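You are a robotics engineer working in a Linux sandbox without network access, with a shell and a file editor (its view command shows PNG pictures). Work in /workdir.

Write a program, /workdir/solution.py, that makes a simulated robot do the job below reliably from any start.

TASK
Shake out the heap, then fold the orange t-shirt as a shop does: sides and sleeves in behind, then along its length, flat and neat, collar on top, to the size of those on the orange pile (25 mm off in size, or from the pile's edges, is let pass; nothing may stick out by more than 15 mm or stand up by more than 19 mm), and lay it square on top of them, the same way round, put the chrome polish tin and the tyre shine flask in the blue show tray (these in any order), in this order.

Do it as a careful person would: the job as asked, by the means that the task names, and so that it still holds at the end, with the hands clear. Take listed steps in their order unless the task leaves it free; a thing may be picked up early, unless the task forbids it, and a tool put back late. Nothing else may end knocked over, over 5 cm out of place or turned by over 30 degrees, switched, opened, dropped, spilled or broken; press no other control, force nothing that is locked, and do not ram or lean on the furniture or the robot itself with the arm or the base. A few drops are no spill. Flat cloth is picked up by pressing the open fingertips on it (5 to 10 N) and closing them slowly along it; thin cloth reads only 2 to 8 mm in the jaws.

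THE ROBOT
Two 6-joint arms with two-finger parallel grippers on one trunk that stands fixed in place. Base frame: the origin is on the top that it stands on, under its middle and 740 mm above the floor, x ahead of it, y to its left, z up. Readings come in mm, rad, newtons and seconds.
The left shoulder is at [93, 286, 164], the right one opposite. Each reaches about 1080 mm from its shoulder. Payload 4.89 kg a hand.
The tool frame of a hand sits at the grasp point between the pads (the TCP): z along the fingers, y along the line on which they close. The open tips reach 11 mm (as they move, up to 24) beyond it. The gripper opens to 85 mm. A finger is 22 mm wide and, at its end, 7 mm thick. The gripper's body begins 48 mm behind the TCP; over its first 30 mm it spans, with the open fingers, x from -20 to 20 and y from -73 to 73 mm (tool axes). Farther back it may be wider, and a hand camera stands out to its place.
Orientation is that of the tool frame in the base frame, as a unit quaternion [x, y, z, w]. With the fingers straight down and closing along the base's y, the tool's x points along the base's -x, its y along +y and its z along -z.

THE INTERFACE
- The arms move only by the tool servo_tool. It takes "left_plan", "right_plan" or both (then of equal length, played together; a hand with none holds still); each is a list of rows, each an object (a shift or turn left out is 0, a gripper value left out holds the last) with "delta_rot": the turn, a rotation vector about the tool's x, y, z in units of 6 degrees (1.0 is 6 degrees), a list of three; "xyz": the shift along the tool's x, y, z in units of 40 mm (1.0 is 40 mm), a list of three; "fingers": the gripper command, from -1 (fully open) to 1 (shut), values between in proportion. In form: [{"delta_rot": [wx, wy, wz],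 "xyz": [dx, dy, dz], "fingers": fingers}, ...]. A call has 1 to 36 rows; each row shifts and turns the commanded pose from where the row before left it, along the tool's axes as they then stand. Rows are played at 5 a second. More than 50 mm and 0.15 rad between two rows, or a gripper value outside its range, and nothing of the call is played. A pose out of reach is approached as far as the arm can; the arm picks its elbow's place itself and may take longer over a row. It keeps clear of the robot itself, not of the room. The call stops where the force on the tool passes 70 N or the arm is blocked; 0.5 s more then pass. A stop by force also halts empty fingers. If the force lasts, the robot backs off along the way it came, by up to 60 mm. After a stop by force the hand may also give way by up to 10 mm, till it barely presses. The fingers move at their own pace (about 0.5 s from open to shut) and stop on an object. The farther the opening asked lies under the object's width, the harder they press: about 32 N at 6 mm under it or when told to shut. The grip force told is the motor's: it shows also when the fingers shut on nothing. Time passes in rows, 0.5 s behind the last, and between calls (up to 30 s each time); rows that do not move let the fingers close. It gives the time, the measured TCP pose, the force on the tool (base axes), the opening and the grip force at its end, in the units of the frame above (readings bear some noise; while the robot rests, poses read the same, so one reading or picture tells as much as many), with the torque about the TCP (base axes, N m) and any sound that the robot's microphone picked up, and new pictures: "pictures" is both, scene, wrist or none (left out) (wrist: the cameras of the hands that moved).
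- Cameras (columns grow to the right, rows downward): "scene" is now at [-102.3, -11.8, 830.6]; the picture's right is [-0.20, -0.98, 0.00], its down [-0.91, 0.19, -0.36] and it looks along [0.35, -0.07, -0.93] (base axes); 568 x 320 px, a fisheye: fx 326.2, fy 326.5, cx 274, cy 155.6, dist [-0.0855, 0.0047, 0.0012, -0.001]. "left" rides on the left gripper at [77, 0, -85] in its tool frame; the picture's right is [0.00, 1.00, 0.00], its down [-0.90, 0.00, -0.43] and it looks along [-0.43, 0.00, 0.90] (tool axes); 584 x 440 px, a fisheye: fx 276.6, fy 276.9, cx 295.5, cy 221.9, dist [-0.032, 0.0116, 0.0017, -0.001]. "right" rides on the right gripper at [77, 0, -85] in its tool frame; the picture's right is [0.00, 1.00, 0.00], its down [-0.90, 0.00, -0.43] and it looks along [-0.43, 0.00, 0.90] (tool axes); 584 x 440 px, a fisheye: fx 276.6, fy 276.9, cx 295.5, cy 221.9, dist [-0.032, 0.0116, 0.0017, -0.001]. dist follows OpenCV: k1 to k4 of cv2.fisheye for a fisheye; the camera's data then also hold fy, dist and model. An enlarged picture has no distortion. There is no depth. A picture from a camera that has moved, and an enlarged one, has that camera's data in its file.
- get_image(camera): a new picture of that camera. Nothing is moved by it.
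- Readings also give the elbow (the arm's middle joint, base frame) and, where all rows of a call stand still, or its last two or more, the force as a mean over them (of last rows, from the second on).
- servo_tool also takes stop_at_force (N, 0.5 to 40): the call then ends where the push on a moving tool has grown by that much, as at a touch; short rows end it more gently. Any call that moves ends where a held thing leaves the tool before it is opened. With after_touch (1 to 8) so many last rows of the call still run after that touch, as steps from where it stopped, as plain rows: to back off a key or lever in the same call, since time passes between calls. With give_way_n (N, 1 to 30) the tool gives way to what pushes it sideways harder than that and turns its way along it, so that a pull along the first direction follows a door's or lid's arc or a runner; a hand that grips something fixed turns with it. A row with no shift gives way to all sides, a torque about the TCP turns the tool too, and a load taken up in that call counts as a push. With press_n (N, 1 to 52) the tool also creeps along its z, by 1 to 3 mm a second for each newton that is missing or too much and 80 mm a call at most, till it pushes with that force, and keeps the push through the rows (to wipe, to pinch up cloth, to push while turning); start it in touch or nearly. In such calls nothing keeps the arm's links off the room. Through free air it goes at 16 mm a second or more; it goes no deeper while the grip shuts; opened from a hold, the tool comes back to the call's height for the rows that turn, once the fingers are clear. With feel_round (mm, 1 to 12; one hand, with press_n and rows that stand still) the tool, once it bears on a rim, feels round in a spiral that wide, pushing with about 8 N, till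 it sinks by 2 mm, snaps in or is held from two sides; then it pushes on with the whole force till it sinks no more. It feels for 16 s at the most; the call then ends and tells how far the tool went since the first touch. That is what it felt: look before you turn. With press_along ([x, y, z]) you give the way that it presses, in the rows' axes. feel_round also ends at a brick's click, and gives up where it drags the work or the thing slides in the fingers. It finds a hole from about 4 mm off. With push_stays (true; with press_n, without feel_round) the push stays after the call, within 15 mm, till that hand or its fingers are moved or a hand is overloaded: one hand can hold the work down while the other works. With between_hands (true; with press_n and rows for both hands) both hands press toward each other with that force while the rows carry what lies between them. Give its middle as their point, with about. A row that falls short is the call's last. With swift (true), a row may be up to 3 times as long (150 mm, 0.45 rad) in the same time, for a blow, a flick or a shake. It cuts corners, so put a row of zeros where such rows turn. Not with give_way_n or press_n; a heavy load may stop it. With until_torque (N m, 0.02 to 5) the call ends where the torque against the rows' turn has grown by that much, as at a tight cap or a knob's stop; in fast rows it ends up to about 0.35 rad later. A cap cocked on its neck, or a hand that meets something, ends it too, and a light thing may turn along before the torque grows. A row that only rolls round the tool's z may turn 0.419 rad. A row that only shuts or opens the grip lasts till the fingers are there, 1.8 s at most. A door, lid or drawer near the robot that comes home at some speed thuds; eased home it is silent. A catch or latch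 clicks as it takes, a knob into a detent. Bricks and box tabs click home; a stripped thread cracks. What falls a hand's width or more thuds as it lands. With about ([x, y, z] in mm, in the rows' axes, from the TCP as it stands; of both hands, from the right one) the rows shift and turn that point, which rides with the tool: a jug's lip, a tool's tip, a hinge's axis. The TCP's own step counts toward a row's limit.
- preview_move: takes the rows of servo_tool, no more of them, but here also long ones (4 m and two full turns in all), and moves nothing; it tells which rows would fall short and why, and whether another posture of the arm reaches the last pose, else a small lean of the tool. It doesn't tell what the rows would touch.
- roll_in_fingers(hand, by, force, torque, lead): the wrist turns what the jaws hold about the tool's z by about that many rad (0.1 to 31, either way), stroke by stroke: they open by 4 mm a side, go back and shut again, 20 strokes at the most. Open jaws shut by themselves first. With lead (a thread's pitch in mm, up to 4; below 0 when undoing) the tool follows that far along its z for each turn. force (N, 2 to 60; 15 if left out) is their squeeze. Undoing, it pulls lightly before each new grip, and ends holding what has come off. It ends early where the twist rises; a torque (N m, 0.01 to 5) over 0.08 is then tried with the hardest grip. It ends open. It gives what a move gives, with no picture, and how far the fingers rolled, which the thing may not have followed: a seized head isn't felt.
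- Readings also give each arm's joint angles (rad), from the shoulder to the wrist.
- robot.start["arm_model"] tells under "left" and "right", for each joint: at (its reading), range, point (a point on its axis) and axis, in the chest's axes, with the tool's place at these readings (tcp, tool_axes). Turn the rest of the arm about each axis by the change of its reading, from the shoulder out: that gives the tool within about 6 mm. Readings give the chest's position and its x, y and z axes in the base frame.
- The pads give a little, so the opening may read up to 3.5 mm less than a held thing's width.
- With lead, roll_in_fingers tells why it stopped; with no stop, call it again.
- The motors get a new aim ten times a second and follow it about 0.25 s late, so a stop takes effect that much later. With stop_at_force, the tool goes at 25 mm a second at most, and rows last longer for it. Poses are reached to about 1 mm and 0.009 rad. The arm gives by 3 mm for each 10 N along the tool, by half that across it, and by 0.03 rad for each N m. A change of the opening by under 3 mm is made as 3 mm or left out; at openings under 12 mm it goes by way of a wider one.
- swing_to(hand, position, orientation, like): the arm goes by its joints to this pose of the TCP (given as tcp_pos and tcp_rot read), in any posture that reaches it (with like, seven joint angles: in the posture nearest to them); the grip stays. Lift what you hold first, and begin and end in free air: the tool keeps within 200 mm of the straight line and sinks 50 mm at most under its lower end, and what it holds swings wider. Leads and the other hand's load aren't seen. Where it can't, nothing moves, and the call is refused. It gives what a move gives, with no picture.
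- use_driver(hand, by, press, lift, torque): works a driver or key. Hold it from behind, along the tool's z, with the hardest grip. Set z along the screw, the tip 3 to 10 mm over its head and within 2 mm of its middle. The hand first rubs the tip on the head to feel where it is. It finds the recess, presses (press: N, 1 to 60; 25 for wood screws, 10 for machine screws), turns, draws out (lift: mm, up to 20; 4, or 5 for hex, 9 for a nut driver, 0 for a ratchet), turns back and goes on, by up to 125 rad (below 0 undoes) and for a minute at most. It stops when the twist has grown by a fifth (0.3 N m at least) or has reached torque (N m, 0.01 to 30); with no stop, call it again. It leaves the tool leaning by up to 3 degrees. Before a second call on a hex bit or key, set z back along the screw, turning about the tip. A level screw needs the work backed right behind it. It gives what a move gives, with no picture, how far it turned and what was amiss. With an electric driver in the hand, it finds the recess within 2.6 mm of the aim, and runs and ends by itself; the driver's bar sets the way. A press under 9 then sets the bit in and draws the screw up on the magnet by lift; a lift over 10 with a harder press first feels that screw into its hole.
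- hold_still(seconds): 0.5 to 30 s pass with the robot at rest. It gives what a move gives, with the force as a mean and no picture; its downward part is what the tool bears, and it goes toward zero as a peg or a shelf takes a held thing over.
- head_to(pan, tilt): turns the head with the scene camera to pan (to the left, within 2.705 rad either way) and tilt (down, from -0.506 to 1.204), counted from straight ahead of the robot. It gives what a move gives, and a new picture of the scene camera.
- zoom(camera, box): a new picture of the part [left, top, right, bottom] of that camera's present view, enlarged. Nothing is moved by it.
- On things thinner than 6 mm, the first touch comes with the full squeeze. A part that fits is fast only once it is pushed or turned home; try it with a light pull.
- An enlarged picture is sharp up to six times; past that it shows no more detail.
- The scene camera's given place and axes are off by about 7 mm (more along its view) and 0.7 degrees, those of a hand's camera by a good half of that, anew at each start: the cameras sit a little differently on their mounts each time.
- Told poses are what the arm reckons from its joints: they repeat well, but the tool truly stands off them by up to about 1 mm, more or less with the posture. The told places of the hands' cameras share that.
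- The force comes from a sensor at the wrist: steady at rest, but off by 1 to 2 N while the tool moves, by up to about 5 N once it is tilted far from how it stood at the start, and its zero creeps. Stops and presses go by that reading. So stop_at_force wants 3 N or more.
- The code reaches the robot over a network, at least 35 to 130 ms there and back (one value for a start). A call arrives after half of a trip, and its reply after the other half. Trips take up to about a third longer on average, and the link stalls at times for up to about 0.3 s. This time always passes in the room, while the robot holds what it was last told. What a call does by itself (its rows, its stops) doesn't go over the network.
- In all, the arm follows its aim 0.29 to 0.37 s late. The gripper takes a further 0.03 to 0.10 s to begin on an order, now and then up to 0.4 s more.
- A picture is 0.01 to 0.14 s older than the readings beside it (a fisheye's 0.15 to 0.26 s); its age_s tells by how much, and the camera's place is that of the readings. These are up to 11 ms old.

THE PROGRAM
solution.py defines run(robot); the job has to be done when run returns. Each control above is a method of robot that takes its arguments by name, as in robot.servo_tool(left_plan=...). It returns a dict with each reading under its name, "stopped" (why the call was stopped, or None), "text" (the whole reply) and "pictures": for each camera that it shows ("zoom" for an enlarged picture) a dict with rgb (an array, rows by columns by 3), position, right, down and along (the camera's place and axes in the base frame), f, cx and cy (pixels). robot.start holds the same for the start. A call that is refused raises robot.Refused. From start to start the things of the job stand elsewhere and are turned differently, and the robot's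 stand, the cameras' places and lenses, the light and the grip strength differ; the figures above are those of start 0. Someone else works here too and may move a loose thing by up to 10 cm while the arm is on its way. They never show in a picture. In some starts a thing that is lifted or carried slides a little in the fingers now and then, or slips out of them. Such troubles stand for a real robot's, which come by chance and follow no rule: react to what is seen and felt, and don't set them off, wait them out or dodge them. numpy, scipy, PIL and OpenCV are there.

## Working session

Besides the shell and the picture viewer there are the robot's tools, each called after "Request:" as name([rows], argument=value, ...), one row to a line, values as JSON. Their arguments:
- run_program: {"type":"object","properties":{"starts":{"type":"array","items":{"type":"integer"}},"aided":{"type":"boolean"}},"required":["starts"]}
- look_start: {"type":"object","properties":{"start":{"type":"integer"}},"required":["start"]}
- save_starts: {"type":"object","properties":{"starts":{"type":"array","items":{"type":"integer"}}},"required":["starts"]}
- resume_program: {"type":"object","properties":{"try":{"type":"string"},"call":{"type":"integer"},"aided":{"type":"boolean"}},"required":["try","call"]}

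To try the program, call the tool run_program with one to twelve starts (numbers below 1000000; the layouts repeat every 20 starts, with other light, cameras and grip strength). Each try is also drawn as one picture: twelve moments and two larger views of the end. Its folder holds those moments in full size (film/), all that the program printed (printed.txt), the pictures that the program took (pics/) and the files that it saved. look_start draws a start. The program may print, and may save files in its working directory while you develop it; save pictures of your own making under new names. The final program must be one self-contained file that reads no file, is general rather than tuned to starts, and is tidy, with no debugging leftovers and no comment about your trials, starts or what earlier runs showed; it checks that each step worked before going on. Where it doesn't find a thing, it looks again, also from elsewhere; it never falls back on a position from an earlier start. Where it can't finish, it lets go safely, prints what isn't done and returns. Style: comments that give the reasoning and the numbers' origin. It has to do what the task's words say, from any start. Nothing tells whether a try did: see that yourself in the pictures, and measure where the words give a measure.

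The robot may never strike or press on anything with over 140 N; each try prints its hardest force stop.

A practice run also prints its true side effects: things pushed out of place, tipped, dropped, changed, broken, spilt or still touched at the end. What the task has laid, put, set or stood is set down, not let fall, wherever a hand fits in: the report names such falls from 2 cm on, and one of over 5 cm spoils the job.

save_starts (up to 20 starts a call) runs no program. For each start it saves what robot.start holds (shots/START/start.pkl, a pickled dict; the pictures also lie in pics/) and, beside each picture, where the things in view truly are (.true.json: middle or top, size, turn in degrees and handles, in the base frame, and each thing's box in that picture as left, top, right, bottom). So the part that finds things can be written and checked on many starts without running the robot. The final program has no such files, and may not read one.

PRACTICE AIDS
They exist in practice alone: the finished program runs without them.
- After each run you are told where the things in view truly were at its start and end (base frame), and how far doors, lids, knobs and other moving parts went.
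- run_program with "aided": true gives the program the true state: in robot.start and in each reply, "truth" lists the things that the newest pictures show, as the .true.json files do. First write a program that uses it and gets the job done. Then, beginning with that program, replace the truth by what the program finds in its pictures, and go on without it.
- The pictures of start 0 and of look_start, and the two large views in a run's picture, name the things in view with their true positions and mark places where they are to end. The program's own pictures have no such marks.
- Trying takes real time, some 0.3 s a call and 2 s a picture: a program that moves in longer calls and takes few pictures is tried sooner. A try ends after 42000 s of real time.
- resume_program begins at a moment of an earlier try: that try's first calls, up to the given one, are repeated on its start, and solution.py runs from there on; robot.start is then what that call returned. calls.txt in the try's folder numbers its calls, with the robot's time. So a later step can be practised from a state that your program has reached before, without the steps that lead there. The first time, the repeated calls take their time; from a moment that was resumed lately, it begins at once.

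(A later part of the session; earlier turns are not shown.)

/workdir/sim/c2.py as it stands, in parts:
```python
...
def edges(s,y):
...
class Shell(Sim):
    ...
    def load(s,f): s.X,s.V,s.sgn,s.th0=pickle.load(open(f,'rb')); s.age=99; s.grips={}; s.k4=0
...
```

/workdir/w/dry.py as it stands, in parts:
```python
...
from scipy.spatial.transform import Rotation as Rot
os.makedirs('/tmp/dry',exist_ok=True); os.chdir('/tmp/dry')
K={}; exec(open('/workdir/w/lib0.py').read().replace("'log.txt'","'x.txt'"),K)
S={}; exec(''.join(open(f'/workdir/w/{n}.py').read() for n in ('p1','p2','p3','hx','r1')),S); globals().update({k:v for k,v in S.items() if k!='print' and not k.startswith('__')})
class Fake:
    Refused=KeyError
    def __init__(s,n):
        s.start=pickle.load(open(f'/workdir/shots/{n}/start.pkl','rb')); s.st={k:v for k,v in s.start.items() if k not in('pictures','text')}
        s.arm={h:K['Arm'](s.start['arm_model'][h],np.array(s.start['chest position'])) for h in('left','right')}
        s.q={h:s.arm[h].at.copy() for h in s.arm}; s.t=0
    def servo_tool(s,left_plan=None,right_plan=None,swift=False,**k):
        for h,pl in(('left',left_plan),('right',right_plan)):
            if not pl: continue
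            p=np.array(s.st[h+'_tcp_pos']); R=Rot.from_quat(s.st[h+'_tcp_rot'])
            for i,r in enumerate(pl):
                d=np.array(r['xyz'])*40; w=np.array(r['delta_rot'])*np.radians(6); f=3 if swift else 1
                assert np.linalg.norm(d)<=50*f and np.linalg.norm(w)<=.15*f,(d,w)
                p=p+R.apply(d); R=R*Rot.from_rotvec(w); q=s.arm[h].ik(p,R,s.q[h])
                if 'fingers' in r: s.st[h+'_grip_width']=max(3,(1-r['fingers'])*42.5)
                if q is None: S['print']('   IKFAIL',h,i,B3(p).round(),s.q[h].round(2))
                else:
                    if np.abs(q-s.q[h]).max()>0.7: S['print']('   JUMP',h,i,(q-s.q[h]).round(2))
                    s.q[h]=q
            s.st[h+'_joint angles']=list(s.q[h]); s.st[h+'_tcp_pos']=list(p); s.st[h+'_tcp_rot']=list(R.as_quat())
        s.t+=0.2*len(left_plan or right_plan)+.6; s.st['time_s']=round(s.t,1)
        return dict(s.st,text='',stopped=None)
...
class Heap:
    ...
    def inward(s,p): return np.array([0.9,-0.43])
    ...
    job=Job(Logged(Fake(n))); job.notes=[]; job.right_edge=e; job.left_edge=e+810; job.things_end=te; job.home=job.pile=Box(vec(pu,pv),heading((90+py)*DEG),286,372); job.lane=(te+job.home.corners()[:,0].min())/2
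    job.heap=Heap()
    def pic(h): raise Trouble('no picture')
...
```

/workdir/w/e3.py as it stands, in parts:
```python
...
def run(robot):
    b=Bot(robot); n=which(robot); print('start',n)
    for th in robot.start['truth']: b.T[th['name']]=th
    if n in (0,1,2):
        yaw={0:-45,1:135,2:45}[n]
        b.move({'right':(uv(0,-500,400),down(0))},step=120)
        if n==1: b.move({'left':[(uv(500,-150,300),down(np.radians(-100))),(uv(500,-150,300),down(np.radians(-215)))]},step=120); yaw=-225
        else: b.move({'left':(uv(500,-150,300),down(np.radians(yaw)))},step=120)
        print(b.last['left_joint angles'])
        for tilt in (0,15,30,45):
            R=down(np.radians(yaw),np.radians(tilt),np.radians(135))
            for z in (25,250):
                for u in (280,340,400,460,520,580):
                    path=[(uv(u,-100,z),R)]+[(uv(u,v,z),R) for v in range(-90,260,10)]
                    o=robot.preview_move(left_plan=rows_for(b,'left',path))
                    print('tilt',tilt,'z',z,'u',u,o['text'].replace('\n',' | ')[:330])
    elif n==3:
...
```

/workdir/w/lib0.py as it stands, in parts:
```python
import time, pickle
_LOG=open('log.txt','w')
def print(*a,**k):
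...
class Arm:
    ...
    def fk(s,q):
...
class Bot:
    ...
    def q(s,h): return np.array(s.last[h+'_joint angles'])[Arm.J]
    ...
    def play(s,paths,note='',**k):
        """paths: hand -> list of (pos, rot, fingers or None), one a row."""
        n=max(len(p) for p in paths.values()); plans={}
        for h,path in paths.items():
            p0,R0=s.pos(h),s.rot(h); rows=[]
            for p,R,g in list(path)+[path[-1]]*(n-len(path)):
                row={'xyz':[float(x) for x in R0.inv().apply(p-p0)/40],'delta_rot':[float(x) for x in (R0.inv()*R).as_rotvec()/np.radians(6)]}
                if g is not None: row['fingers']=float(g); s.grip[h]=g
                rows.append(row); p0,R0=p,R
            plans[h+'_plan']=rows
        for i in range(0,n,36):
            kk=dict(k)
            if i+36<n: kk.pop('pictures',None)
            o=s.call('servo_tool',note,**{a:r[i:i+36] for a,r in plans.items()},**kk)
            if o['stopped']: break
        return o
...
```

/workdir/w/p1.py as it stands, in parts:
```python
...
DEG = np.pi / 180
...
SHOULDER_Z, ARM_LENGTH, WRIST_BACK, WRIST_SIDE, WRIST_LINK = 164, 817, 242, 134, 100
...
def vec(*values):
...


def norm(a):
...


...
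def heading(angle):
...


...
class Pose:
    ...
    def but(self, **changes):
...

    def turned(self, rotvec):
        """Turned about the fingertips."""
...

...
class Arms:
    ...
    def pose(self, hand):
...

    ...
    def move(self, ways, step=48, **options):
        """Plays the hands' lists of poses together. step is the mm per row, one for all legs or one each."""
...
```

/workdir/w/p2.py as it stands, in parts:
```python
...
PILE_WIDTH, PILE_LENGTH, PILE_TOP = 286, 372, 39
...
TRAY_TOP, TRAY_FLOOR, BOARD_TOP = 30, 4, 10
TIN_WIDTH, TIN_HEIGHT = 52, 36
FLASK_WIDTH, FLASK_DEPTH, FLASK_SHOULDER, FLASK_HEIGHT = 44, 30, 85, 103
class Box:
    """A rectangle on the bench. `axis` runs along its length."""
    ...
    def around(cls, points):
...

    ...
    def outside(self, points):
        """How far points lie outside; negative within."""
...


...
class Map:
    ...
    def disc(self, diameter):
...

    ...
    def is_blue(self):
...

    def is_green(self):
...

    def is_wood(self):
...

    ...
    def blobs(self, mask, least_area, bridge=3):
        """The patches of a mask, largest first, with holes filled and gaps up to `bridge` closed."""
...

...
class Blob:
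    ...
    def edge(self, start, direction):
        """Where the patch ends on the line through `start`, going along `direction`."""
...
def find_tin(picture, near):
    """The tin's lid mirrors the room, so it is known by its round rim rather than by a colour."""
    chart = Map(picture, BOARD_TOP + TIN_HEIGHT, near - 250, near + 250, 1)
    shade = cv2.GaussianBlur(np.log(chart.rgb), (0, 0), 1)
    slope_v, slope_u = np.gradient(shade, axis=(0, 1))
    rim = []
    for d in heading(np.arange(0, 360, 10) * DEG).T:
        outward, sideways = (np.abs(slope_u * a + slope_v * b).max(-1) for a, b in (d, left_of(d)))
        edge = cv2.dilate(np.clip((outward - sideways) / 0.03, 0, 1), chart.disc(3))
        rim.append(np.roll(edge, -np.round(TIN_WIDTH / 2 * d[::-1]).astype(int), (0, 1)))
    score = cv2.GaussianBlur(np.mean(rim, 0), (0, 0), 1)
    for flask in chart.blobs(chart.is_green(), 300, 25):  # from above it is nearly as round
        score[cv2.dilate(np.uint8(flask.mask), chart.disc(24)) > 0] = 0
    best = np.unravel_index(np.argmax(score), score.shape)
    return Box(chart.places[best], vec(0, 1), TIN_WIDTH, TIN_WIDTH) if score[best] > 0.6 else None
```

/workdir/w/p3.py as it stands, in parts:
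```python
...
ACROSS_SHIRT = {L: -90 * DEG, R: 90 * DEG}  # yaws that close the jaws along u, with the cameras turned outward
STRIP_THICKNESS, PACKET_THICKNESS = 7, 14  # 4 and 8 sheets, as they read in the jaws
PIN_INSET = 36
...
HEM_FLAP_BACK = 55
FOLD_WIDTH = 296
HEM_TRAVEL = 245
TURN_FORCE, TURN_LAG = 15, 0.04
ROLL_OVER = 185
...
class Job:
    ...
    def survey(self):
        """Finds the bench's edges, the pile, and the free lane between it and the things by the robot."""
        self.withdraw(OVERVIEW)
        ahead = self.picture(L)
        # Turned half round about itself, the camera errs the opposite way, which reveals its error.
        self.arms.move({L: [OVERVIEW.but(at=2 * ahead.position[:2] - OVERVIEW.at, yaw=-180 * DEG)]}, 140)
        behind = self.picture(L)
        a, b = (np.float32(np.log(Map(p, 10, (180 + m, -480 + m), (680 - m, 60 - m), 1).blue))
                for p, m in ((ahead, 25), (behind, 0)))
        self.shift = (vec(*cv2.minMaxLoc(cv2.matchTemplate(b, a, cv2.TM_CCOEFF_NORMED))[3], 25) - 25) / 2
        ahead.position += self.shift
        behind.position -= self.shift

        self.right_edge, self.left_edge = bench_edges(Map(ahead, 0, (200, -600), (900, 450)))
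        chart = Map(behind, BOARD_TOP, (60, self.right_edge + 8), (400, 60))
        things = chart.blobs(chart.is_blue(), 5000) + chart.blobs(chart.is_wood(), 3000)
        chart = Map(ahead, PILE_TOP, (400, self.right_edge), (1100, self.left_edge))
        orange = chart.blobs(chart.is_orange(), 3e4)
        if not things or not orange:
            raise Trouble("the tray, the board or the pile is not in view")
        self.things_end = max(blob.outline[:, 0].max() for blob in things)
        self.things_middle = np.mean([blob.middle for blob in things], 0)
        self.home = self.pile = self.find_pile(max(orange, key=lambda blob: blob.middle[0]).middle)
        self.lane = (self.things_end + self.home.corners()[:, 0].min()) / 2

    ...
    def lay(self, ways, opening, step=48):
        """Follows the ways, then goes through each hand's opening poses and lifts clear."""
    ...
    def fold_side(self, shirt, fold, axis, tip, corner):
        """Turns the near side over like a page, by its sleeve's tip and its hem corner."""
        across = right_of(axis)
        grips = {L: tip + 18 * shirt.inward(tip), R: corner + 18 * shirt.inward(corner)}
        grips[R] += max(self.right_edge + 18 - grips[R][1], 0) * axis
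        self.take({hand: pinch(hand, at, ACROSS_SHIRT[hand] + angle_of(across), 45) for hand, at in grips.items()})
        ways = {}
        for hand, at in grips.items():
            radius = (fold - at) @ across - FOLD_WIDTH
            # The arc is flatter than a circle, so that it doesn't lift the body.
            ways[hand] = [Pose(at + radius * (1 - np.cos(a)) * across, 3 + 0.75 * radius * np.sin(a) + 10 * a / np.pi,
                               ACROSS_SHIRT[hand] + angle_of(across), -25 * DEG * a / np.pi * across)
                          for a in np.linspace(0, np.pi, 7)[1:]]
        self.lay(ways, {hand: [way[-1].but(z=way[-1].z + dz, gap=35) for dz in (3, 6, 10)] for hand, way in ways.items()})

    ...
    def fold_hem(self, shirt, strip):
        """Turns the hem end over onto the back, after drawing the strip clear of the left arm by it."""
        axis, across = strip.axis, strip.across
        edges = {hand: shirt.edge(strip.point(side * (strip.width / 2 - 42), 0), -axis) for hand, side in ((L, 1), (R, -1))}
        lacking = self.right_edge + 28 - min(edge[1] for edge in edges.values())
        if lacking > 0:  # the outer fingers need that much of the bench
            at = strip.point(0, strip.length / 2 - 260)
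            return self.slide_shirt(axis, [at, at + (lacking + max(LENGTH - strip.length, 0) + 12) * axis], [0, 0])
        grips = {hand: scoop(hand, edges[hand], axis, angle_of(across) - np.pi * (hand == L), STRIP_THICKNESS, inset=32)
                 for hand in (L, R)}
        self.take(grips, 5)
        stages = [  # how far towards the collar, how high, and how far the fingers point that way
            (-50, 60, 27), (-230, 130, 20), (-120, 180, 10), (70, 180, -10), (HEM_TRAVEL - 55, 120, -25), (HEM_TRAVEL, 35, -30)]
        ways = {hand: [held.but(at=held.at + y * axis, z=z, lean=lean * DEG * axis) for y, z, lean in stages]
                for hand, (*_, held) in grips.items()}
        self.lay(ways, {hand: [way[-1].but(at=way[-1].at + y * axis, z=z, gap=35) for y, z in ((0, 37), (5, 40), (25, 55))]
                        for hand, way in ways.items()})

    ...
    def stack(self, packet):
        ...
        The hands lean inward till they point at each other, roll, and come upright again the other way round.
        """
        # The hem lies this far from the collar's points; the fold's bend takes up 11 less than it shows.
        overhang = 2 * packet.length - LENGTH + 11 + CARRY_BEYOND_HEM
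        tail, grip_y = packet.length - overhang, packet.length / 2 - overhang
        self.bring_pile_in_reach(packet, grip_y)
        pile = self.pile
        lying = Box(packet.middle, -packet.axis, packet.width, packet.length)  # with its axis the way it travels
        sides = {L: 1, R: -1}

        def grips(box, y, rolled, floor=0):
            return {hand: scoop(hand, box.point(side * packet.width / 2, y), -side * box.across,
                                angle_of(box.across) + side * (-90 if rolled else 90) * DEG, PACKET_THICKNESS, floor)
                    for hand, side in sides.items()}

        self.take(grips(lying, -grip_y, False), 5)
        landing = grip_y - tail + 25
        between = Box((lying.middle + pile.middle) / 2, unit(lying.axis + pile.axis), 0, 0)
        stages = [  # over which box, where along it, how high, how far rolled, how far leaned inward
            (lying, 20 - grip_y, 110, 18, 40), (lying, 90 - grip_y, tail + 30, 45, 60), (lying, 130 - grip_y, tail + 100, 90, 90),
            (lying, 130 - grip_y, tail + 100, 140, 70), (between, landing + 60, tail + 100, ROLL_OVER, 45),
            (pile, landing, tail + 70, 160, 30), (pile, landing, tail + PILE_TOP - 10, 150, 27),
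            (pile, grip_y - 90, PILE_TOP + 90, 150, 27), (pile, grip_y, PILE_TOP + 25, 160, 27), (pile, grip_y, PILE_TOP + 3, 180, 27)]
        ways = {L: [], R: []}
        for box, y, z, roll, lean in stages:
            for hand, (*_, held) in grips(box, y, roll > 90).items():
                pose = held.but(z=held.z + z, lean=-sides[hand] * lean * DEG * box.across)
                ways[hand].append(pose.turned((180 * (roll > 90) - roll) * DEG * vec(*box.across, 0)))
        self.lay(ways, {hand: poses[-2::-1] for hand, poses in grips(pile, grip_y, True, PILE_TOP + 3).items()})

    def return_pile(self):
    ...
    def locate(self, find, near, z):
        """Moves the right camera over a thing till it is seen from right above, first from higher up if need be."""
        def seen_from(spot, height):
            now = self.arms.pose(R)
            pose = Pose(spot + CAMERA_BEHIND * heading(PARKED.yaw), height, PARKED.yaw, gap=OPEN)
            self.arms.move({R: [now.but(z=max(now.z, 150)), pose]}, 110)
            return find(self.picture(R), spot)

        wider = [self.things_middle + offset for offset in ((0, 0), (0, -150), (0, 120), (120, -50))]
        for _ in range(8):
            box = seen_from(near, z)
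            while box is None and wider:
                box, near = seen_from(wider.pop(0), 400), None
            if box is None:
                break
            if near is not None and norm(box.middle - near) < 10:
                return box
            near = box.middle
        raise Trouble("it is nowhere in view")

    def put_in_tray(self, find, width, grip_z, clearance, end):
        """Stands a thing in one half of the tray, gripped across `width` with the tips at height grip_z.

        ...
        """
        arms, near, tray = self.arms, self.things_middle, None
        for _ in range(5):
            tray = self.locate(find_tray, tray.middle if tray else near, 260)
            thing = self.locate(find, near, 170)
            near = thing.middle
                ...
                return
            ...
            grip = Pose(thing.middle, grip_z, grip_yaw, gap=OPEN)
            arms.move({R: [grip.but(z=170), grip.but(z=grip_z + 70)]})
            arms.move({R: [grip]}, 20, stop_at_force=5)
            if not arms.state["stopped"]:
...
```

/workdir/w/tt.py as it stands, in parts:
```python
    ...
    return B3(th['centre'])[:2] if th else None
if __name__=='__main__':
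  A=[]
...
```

View /workdir/w/t.png

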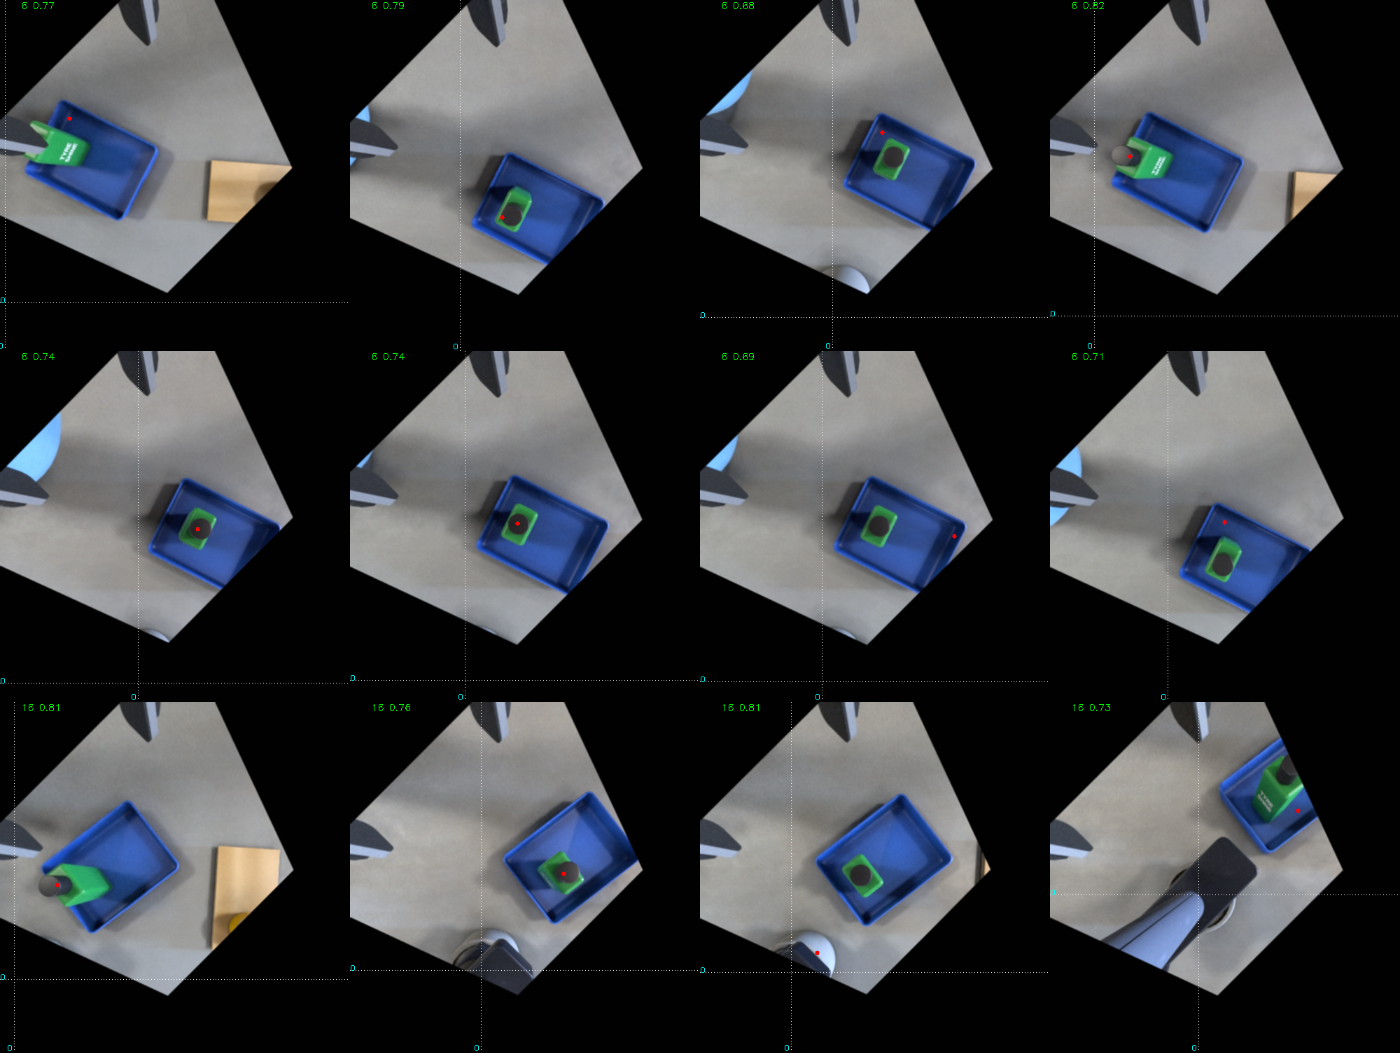

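```bash
cd /workdir && grep -n -A32 'class Arm' w/lib0.py; python3 - <<'E'
import pickle,numpy as np
s=pickle.load(open('/workdir/shots/0/start.pkl','rb'))
for h in ('left','right'):
    m=s['arm_model'][h]; print(h,{k:v for k,v in m.items() if k!='joints'})
    for j in m['joints']: print(j)
E
```

```text
29:class Arm:
30-    J=[0,1,3,4,5,6]
31-    def __init__(s,m,chest):
32-        s.at=np.array(m['at'])[s.J]; s.rng=np.array(m['range'])[s.J]
33-        s.pt=np.array(m['point'])[s.J]+chest; s.ax=np.array([unit(m['axis'][j]) for j in s.J])
34-        s.tcp=np.array(m['tcp'])+chest; s.R=np.array(m['tool_axes']).T
35-    def fk(s,q):
36-        R=np.eye(3); t=np.zeros(3); pts=[]; axs=[]
37-        for p,a,d in zip(s.pt,s.ax,q-s.at):
38-            pts.append(R@p+t); axs.append(R@a)
39-            M=rotm(a,d); t=R@(p-M@p)+t; R=R@M
40-        return R@s.tcp+t,R@s.R,np.array(pts),np.array(axs)
41-    def ik(s,p,R,q):
42-        q=np.array(q,float); M=R.as_matrix()
43-        for _ in range(40):
44-            t,A,pts,axs=s.fk(q)
45-            e=np.r_[p-t,300*Rot.from_matrix(M@A.T).as_rotvec()]
46-            if np.linalg.norm(e)<0.5: return q
47-            J=np.vstack([np.cross(axs,t-pts).T,300*axs.T])
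48-            d=np.linalg.solve(J.T@J+100*np.eye(6),J.T@e)
49-            q=np.clip(q+d*min(1,0.5/np.abs(d).max()),s.rng[:,0]+0.03,s.rng[:,1]-0.03)
50-        return None
51-
52-class Bot:
53-    def __init__(s, robot):
54-        s.r=robot; s.last=robot.start; s.n=0
55-        s.grip={h:1-2*min(85,robot.start[h+'_grip_width'])/85 if robot.start[h+'_gripper_force']<5 else 1 for h in('left','right')}
56-        s.log=[]; s.t0=time.time()
57-    def pos(s,h): return np.array(s.last[h+'_tcp_pos'],float)
58-    def rot(s,h): return Rot.from_quat(s.last[h+'_tcp_rot'])
59-    def q(s,h): return np.array(s.last[h+'_joint angles'])[Arm.J]
60-    def truth(s,name='orange t-shirt'):
61-        return s.T.get(name)
left {'at': [-0.2412, -0.11292, 0.00017, 1.71304, 1.59959, 1.57115, -0.24557], 'range': [[-2.96706, 2.96706], [-1.65806, 1.95477], [0.0, 0.0], [0.03491, 2.86234], [-1.15192, 4.76475], [-2.96706, 2.96706], [-3.05433, 3.05433]], 'point': [[60.0, 420.0, 0.0], [93.0, 286.0, 0.0], [93.0, 286.0, 0.0], [15.2, 401.8, 422.3], [395.7, 495.4, 410.8], [426.0, 372.0, 410.8], [523.0, 396.0, 310.7]], 'axis': [[0.0, 0.0, -1.0], [-0.2389, 0.9711, 0.0], [0.0, 0.0, 0.0], [-0.2389, 0.9711, 0.0], [0.2389, -0.9711, 0.0], [0.9711, 0.2389, -0.0007], [0.0007, -0.0002, 1.0]], 'slides': [False, False, False, False, False, False, False], 'tcp': [522.9, 396.0, 168.7], 'tool_axes': [[-1.0, 0.0044, 0.0007], [0.0044, 1.0, 0.0002], [-0.0007, 0.0002, -1.0]]}Traceback (most recent call last):
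  File "<stdin>", line 5, in <module>
KeyError: 'joints'
```

```bash
cd /workdir && cat > w/clear.py <<'E'
import sys,pickle,os,glob,numpy as np
from scipy.spatial.transform import Rotation as Rot
os.makedirs('/tmp/dry',exist_ok=True); os.chdir('/tmp/dry')
K={}; exec(open('/workdir/w/lib0.py').read().replace("'log.txt'","'x.txt'"),K)
st0=pickle.load(open('/workdir/shots/0/start.pkl','rb'))
ARM={h:K['Arm'](st0['arm_model'][h],np.array(st0['chest position'])) for h in('left','right')}
NAMES=['upper','elbow','fore','w1','w2','w3','grip']; RAD=np.array([55,60,42,45,45,45,45.])
def segs(h,q):
    t,A,p,a=ARM[h].fk(q); n=a[1]*np.sign((p[0]-p[1])@a[1]); e=p[2]+131*n; fl=t-A[:,2]*140
    return [(p[1],p[2]),(p[2],e),(e,p[3]),(p[3],p[4]),(p[4],p[5]),(p[5],fl),(fl,t-A[:,2]*50)]
def clearance(ql,qr):
    s=np.linspace(0,1,15)[:,None]; A=np.array([a+(b-a)*s for a,b in segs('left',ql)]); B=np.array([a+(b-a)*s for a,b in segs('right',qr)])
    d=np.linalg.norm(A[:,None,:,None]-B[None,:,None],axis=-1).min((2,3))-RAD[:,None]-RAD[None]; i,j=np.unravel_index(d.argmin(),d.shape)
    return d[i,j],NAMES[i],NAMES[j]
if __name__=='__main__':
  for f in sorted(glob.glob('/workdir/runs/01[01]_*/log.pkl')):
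    for n,name,_,o in pickle.load(open(f,'rb')):
        if name!='servo_tool': continue
        J=K['Arm'].J; c=clearance(np.array(o['left_joint angles'])[J],np.array(o['right_joint angles'])[J]); bad='other arm' in o['text']
        if bad or c[0]<75: print(f.split('/')[3],n,'%.0f %s %s'%c,'BAD' if bad else '')
E
python3 w/clear.py
```

```text
010_start16 71 176 upper grip BAD
010_start16 75 99 upper w2 BAD
010_start6 103 61 upper grip 
010_start6 115 67 upper grip 
010_start6 118 55 upper grip 
011_start0 41 52 w2 w2 
011_start0 62 37 upper w1 BAD
011_start0 63 50 upper w1 
011_start0 64 61 upper w1 BAD
011_start0 100 49 upper grip 
011_start16 34 59 w2 w2 
011_start16 109 72 upper grip 
011_start17 41 67 w2 w2 
011_start17 57 136 upper w2 BAD
011_start17 58 102 upper w1 BAD
011_start17 59 55 upper w1 BAD
011_start17 60 52 upper w1 BAD
011_start17 61 55 upper w1 
011_start17 62 59 upper w1 BAD
011_start18 41 66 w2 w2 
011_start18 62 56 upper w1 
011_start18 63 64 upper w1 BAD
011_start3 41 51 w2 w2 BAD
011_start3 42 48 w2 w2 BAD
011_start3 43 47 w2 w2 BAD
011_start3 44 47 w2 w2 BAD
011_start3 45 47 w2 w2 BAD
011_start3 46 33 w1 w2 BAD
011_start3 100 49 upper grip 
011_start6 34 60 w2 w2 
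011_start6 88 63 upper grip 
011_start6 100 69 upper grip 
011_start6 103 51 upper grip 
011_start6 109 39 upper grip 
011_start6 112 68 upper grip 
011_start6 115 58 upper grip 
011_start6 118 58 upper grip 
```

```bash
cd /workdir && python3 - <<'E'
s=open('w/p2.py').read()
s=s.replace("""    for flask in chart.blobs(chart.is_green(), 300, 25):  # from above it is nearly as round
        score[cv2.dilate(np.uint8(flask.mask), chart.disc(24)) > 0] = 0
""","")
s=s.replace("""    return Box(chart.places[best], vec(0, 1), TIN_WIDTH, TIN_WIDTH) if score[best] > 0.6 else None""",
"""    # All of the rim has to show: the flask and the tray's corners make up as much as 0.87 of a circle.
    return Box(chart.places[best], vec(0, 1), TIN_WIDTH, TIN_WIDTH) if score[best] > 0.9 else None""")
open('w/p2.py','w').write(s)
s=open('w/p3.py').read()
s=s.replace("""        things = chart.blobs(chart.is_blue(), 5000) + chart.blobs(chart.is_wood(), 3000)
""","""        trays, boards = chart.blobs(chart.is_blue(), 5000), chart.blobs(chart.is_wood(), 3000)
""")
s=s.replace("if not things or not orange:","if not (trays and boards and orange):")
s=s.replace("""        self.things_end = max(blob.outline[:, 0].max() for blob in things)
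        self.things_middle = np.mean([blob.middle for blob in things], 0)
""","""        self.things_end = max(blob.outline[:, 0].max() for blob in trays + boards)
        self.tray, self.board = trays[0].box, Box.around(np.vstack([blob.outline for blob in boards]))
""")
s=s.replace("(60, self.right_edge + 8), (400, 60))","(0, self.right_edge + 8), (400, 60))")
s=s.replace("""        grips = {L: tip + 18 * shirt.inward(tip), R: corner + 18 * shirt.inward(corner)}
""","""        # Where the sleeve's tip lies by the tray, it is taken further along its top edge.
        along_top = tip + 18 * shirt.inward(tip) + np.outer(np.arange(0, 70, 5), 0.8 * across + 0.6 * axis)
        grips = {L: max(along_top, key=lambda at: min(self.tray.outside(at), 32)), R: corner + 18 * shirt.inward(corner)}
""")
s=s.replace("""        stages = [  # how far towards the collar, how high, and how far the fingers point that way
            (-50, 60, 27), (-230, 130, 20), (-120, 180, 10), (70, 180, -10), (HEM_TRAVEL - 55, 120, -25), (HEM_TRAVEL, 35, -30)]
        ways = {hand: [held.but(at=held.at + y * axis, z=z, lean=lean * DEG * axis) for y, z, lean in stages]
                for hand, (*_, held) in grips.items()}
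""","""        stages = [  # how far towards the collar, how high; the lean that way, and the lean that keeps the wrists apart
            (-50, 60, 27, 0), (-230, 130, 20, 0), (-120, 180, 10, 0), (70, 180, -10, 4),
            (HEM_TRAVEL - 55, 120, -25, 6), (HEM_TRAVEL, 35, -30, 7)]
        ways = {hand: [held.but(at=held.at + y * axis, z=z, lean=(lean * axis - SIDES[hand] * apart * across) * DEG)
                       for y, z, lean, apart in stages] for hand, (*_, held) in grips.items()}
""")
s=s.replace("for hand, side in ((L, 1), (R, -1))}\n        lacking","for hand, side in SIDES.items()}\n        lacking")
s=s.replace("        sides = {L: 1, R: -1}\n","").replace("in sides.items()","in SIDES.items()").replace("-sides[hand]","-SIDES[hand]")
s=s.replace("STRIP_THICKNESS, PACKET","SIDES = {L: 1, R: -1}  # the left hand takes the far side of a folded shirt\nSTRIP_THICKNESS, PACKET",1)
s=s.replace("(pile, grip_y, PILE_TOP + 25, 160, 27), (pile, grip_y, PILE_TOP + 3, 180, 27)]","(pile, grip_y, PILE_TOP + 25, 155, 27), (pile, grip_y, PILE_TOP + 5, 165, 27)]")
s=s.replace("""        self.lay(ways, {hand: poses[-2::-1] for hand, poses in grips(pile, grip_y, True, PILE_TOP + 3).items()})
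""","""        # The last 15 degrees are left out, which keeps the right wrist off the left upper arm.
        opening = {hand: [pose.turned(15 * DEG * vec(*pile.across, 0)) for pose in poses[-2::-1]]
                   for hand, poses in grips(pile, grip_y, True, PILE_TOP + 5).items()}
        for hand, poses in opening.items():
            poses += [poses[-1].but(z=poses[-1].z + 40),
                      poses[-1].but(at=poses[-1].at + SIDES[hand] * (30 * pile.across + 40 * pile.axis), z=poses[-1].z + 60)]
        self.lay(ways, opening)
""")
s=s.replace("""        wider = [self.things_middle + offset for offset in ((0, 0), (0, -150), (0, 120), (120, -50))]
""","""        wider = [box.middle + offset for offset in ((0, 0), (110, 0), (-110, 0)) for box in (self.board, self.tray)]
""")
s=s.replace("for _ in range(8):\n            box = seen_from(near, z)","for _ in range(10):\n            box = seen_from(near, z)")
s=s.replace("seen_from(wider.pop(0), 400), None","seen_from(wider.pop(0), 330), None")
s=s.replace("""        arms, near, tray = self.arms, self.things_middle, None
        for _ in range(5):
            tray = self.locate(find_tray, tray.middle if tray else near, 260)
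""","""        arms, near = self.arms, self.board.middle
        for _ in range(5):
            tray = self.tray = self.locate(find_tray, self.tray.middle, 260)
""")
s=s.replace("""            arms.move({R: [grip.but(z=170), grip.but(z=grip_z + 70)]})
""","""            arms.move({R: [grip.but(z=170), grip.but(z=BOARD_TOP + FLASK_HEIGHT + 10)]})
""")
open('w/p3.py','w').write(s)
s=open('w/dry.py').read()
s=s.replace("""    def servo_tool(s,left_plan=None,right_plan=None,swift=False,**k):
""","""    def servo_tool(s,left_plan=None,right_plan=None,swift=False,**k):
        Q={h:[s.q[h]] for h in s.q}
""").replace("                    s.q[h]=q\n","                    s.q[h]=q\n                Q[h].append(s.q[h])\n")
s=s.replace("        s.t+=0.2*","""        c=min((C['clearance'](Q['left'][min(i,len(Q['left'])-1)],Q['right'][min(i,len(Q['right'])-1)]),i) for i in range(max(map(len,Q.values()))))
        if c[0][0]<75: S['print']('   CLOSE %.0f %s %s'%c[0],'row',c[1],'of',len(left_plan or right_plan))
        s.t+=0.2*""")
s=s.replace("class Fake:","C={'__name__':'c'}; exec(open('/workdir/w/clear.py').read(),C)\nclass Fake:")
s=s.replace("    job.heap=Heap()","    job.heap=Heap(); job.tray=Box(vec(187,-131),heading(117*DEG),130,170)")
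open('w/dry.py','w').write(s)
E
python3 w/dry.py 0 3 17 18 1 7 && grep -E 'START|IKFAIL|JUMP|TROUBLE|CLOSE|== (lay|fold|stack|turn|ret)' /tmp/dry/log.txt | cut -c1-50 | sed 's/ (.*//' | tr '\n' ';' | sed 's/START/\nSTART/g'
```

```text
START 0;== lay_face_down;== fold_side;== fold_hem;== fold_hem;   CLOSE 58 upper w1 row 24 of 25;   CLOSE 74 upper w1 row 0 of 11;== turn_packet;== stack;== return_pile;
START 3;== lay_face_down;   JUMP left 3 [ 0.3  0.1 -0.2 -0.1  0.   0.7];== fold_side;== fold_hem;== fold_hem;   IKFAIL left 23 [691. -48.  75.] [-0.6  0.2  2.3;   IKFAIL left 24 [691. -48. 120.] [-0.6  0.2  2.3;   CLOSE 18 upper w1 row 24 of 25;   CLOSE 26 upper w1 row 0 of 11;== turn_packet;== stack;== return_pile;
START 17;== lay_face_down;== fold_side;== fold_hem;== fold_hem;== turn_packet;== stack;   CLOSE 74 upper w1 row 13 of 21;== return_pile;
START 18;== lay_face_down;== fold_side;== fold_hem;== fold_hem;== turn_packet;== stack;== return_pile;
START 1;== lay_face_down;== fold_side;== fold_hem;== turn_packet;== stack;== return_pile;
START 7;== lay_face_down;== fold_side;== fold_hem;== turn_packet;== stack;== return_pile;
```

```bash
cd /workdir && python3 - <<'E'
s=open('w/p3.py').read()
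s=s.replace("""        stages = [  # how far towards the collar, how high; the lean that way, and the lean that keeps the wrists apart
""","""        # Leaning back, the right wrist must stay right of v = -30 to clear the left upper arm.
        back = np.clip((-55 - edges[R][1] - HEM_TRAVEL) / WRIST_BACK / DEG, 0, 30)
        stages = [  # how far towards the collar, how high; the lean that way, and the lean that keeps the wrists apart
""")
s=s.replace("(70, 180, -10, 4),\n            (HEM_TRAVEL - 55, 120, -25, 6), (HEM_TRAVEL, 35, -30, 7)]","(70, 180, -back / 3, 4),\n            (HEM_TRAVEL - 55, 120, -back, 6), (HEM_TRAVEL, 35, -back, 7)]")
s=s.replace("((0, 37), (5, 40), (25, 55))","((0, 37), (5, 40), (15, 50))")
open('w/p3.py','w').write(s)
E
python3 w/dry.py 0 3 17 && grep -E 'START|IKFAIL|JUMP|TROUBLE|CLOSE|== (lay|fold|stack|turn|ret)' /tmp/dry/log.txt | cut -c1-50 | sed 's/ (.*//' | tr '\n' ';' | sed 's/START/\nSTART/g'
cat > w/v12.py <<'E'
SPLITS.update({'lay_face_down': [5], 'fold_hem': [2], 'stack': [3, 5]})
REHEARSE = []; MINUTES = 80; LATE = 48
VARIANTS = {1: dict(HEM_FLAP_BACK=55), 7: dict(HEM_FLAP_BACK=75, FOLD_WIDTH=290, TURN_FORCE=20), 6: dict(HEM_FLAP_BACK=90, FOLD_WIDTH=284, HEM_TRAVEL=255, TURN_FORCE=11),
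            18: dict(HEM_FLAP_BACK=75, ROLL_OVER=200), 0: dict(HEM_FLAP_BACK=70, FOLD_WIDTH=290), 17: dict(HEM_FLAP_BACK=70, FOLD_WIDTH=290, HEM_TRAVEL=235)}
E
cat w/p1.py w/p2.py w/p3.py w/hx.py w/r1.py w/r2.py w/v12.py > solution.py && python3 -m pyflakes solution.py 2>&1 | head; sed -n 1,16p w/r2.py | head -20
```

```text
START 0;== lay_face_down;== fold_side;== fold_hem;== fold_hem;== turn_packet;== stack;== return_pile;
START 3;== lay_face_down;   JUMP left 3 [ 0.3  0.1 -0.2 -0.1  0.   0.7];== fold_side;== fold_hem;== fold_hem;== turn_packet;== stack;== return_pile;
START 17;== lay_face_down;== fold_side;== fold_hem;== fold_hem;== turn_packet;== stack;   CLOSE 74 upper w1 row 13 of 21;== return_pile;
python3.13: No module named pyflakes
CURRENT = ['']; SPLITS = {}; SNAP = [0]
def snap(robot, name):
    z = robot.zoom(camera='scene', box=[124, 0, 444, 320])['pictures']['zoom']; SNAP[0] += 1
    cv2.imwrite('s_%02d_%s.png' % (SNAP[0], name), z['rgb'][:, :, ::-1])
_move = Arms.move; _depth = [0]
def _split_move(self, ways, step=48, **o):
    count = max(map(len, ways.values())); steps = list(np.broadcast_to(step, count))
    cuts = SPLITS.get(CURRENT[0], []) if count >= 8 and not _depth[0] and len(ways) == 2 and self.asked[L] < 20 else []
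    _depth[0] += 1
    try:
        for a, b in zip([0] + cuts, cuts + [count]):
            _move(self, {h: w[min(a, len(w) - 1):b] for h, w in ways.items()}, steps[a:b], **o)
            if b < count: snap(self.robot, '%s%d' % (CURRENT[0], b))
    finally: _depth[0] -= 1
Arms.move = _split_move
def named(n):
```

```bash
cd /workdir && ls && ls w && wc -l solution.py w/p1.py w/p2.py w/p3.py w/hx.py w/r1.py w/r2.py w/v12.py && cat w/v12.py
```

```text
pics
runs
shots
sim
solution.py
start0
w
clear.py
dry.py
e1.py
e2.py
e3.py
e4.py
geo.py
hx.py
layouts.pkl
lg.sh
lib0.py
lib1.py
m0.png
m1.png
p1.py
p2.py
p2_010.py
p3.py
p3_009.py
p3_010.py
r1.py
r2.py
rv.py
show.py
sites.py
t.png
t1.png
t6.png
tt.py
tv.py
tv2.py
v10.py
v11.py
v12.py
v9.py
  1195 solution.py
   245 w/p1.py
   262 w/p2.py
   520 w/p3.py
    66 w/hx.py
    38 w/r1.py
    60 w/r2.py
     4 w/v12.py
  2390 total
SPLITS.update({'lay_face_down': [5], 'fold_hem': [2], 'stack': [3, 5]})
REHEARSE = []; MINUTES = 80; LATE = 48
VARIANTS = {1: dict(HEM_FLAP_BACK=55), 7: dict(HEM_FLAP_BACK=75, FOLD_WIDTH=290, TURN_FORCE=20), 6: dict(HEM_FLAP_BACK=90, FOLD_WIDTH=284, HEM_TRAVEL=255, TURN_FORCE=11),
            18: dict(HEM_FLAP_BACK=75, ROLL_OVER=200), 0: dict(HEM_FLAP_BACK=70, FOLD_WIDTH=290), 17: dict(HEM_FLAP_BACK=70, FOLD_WIDTH=290, HEM_TRAVEL=235)}
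```

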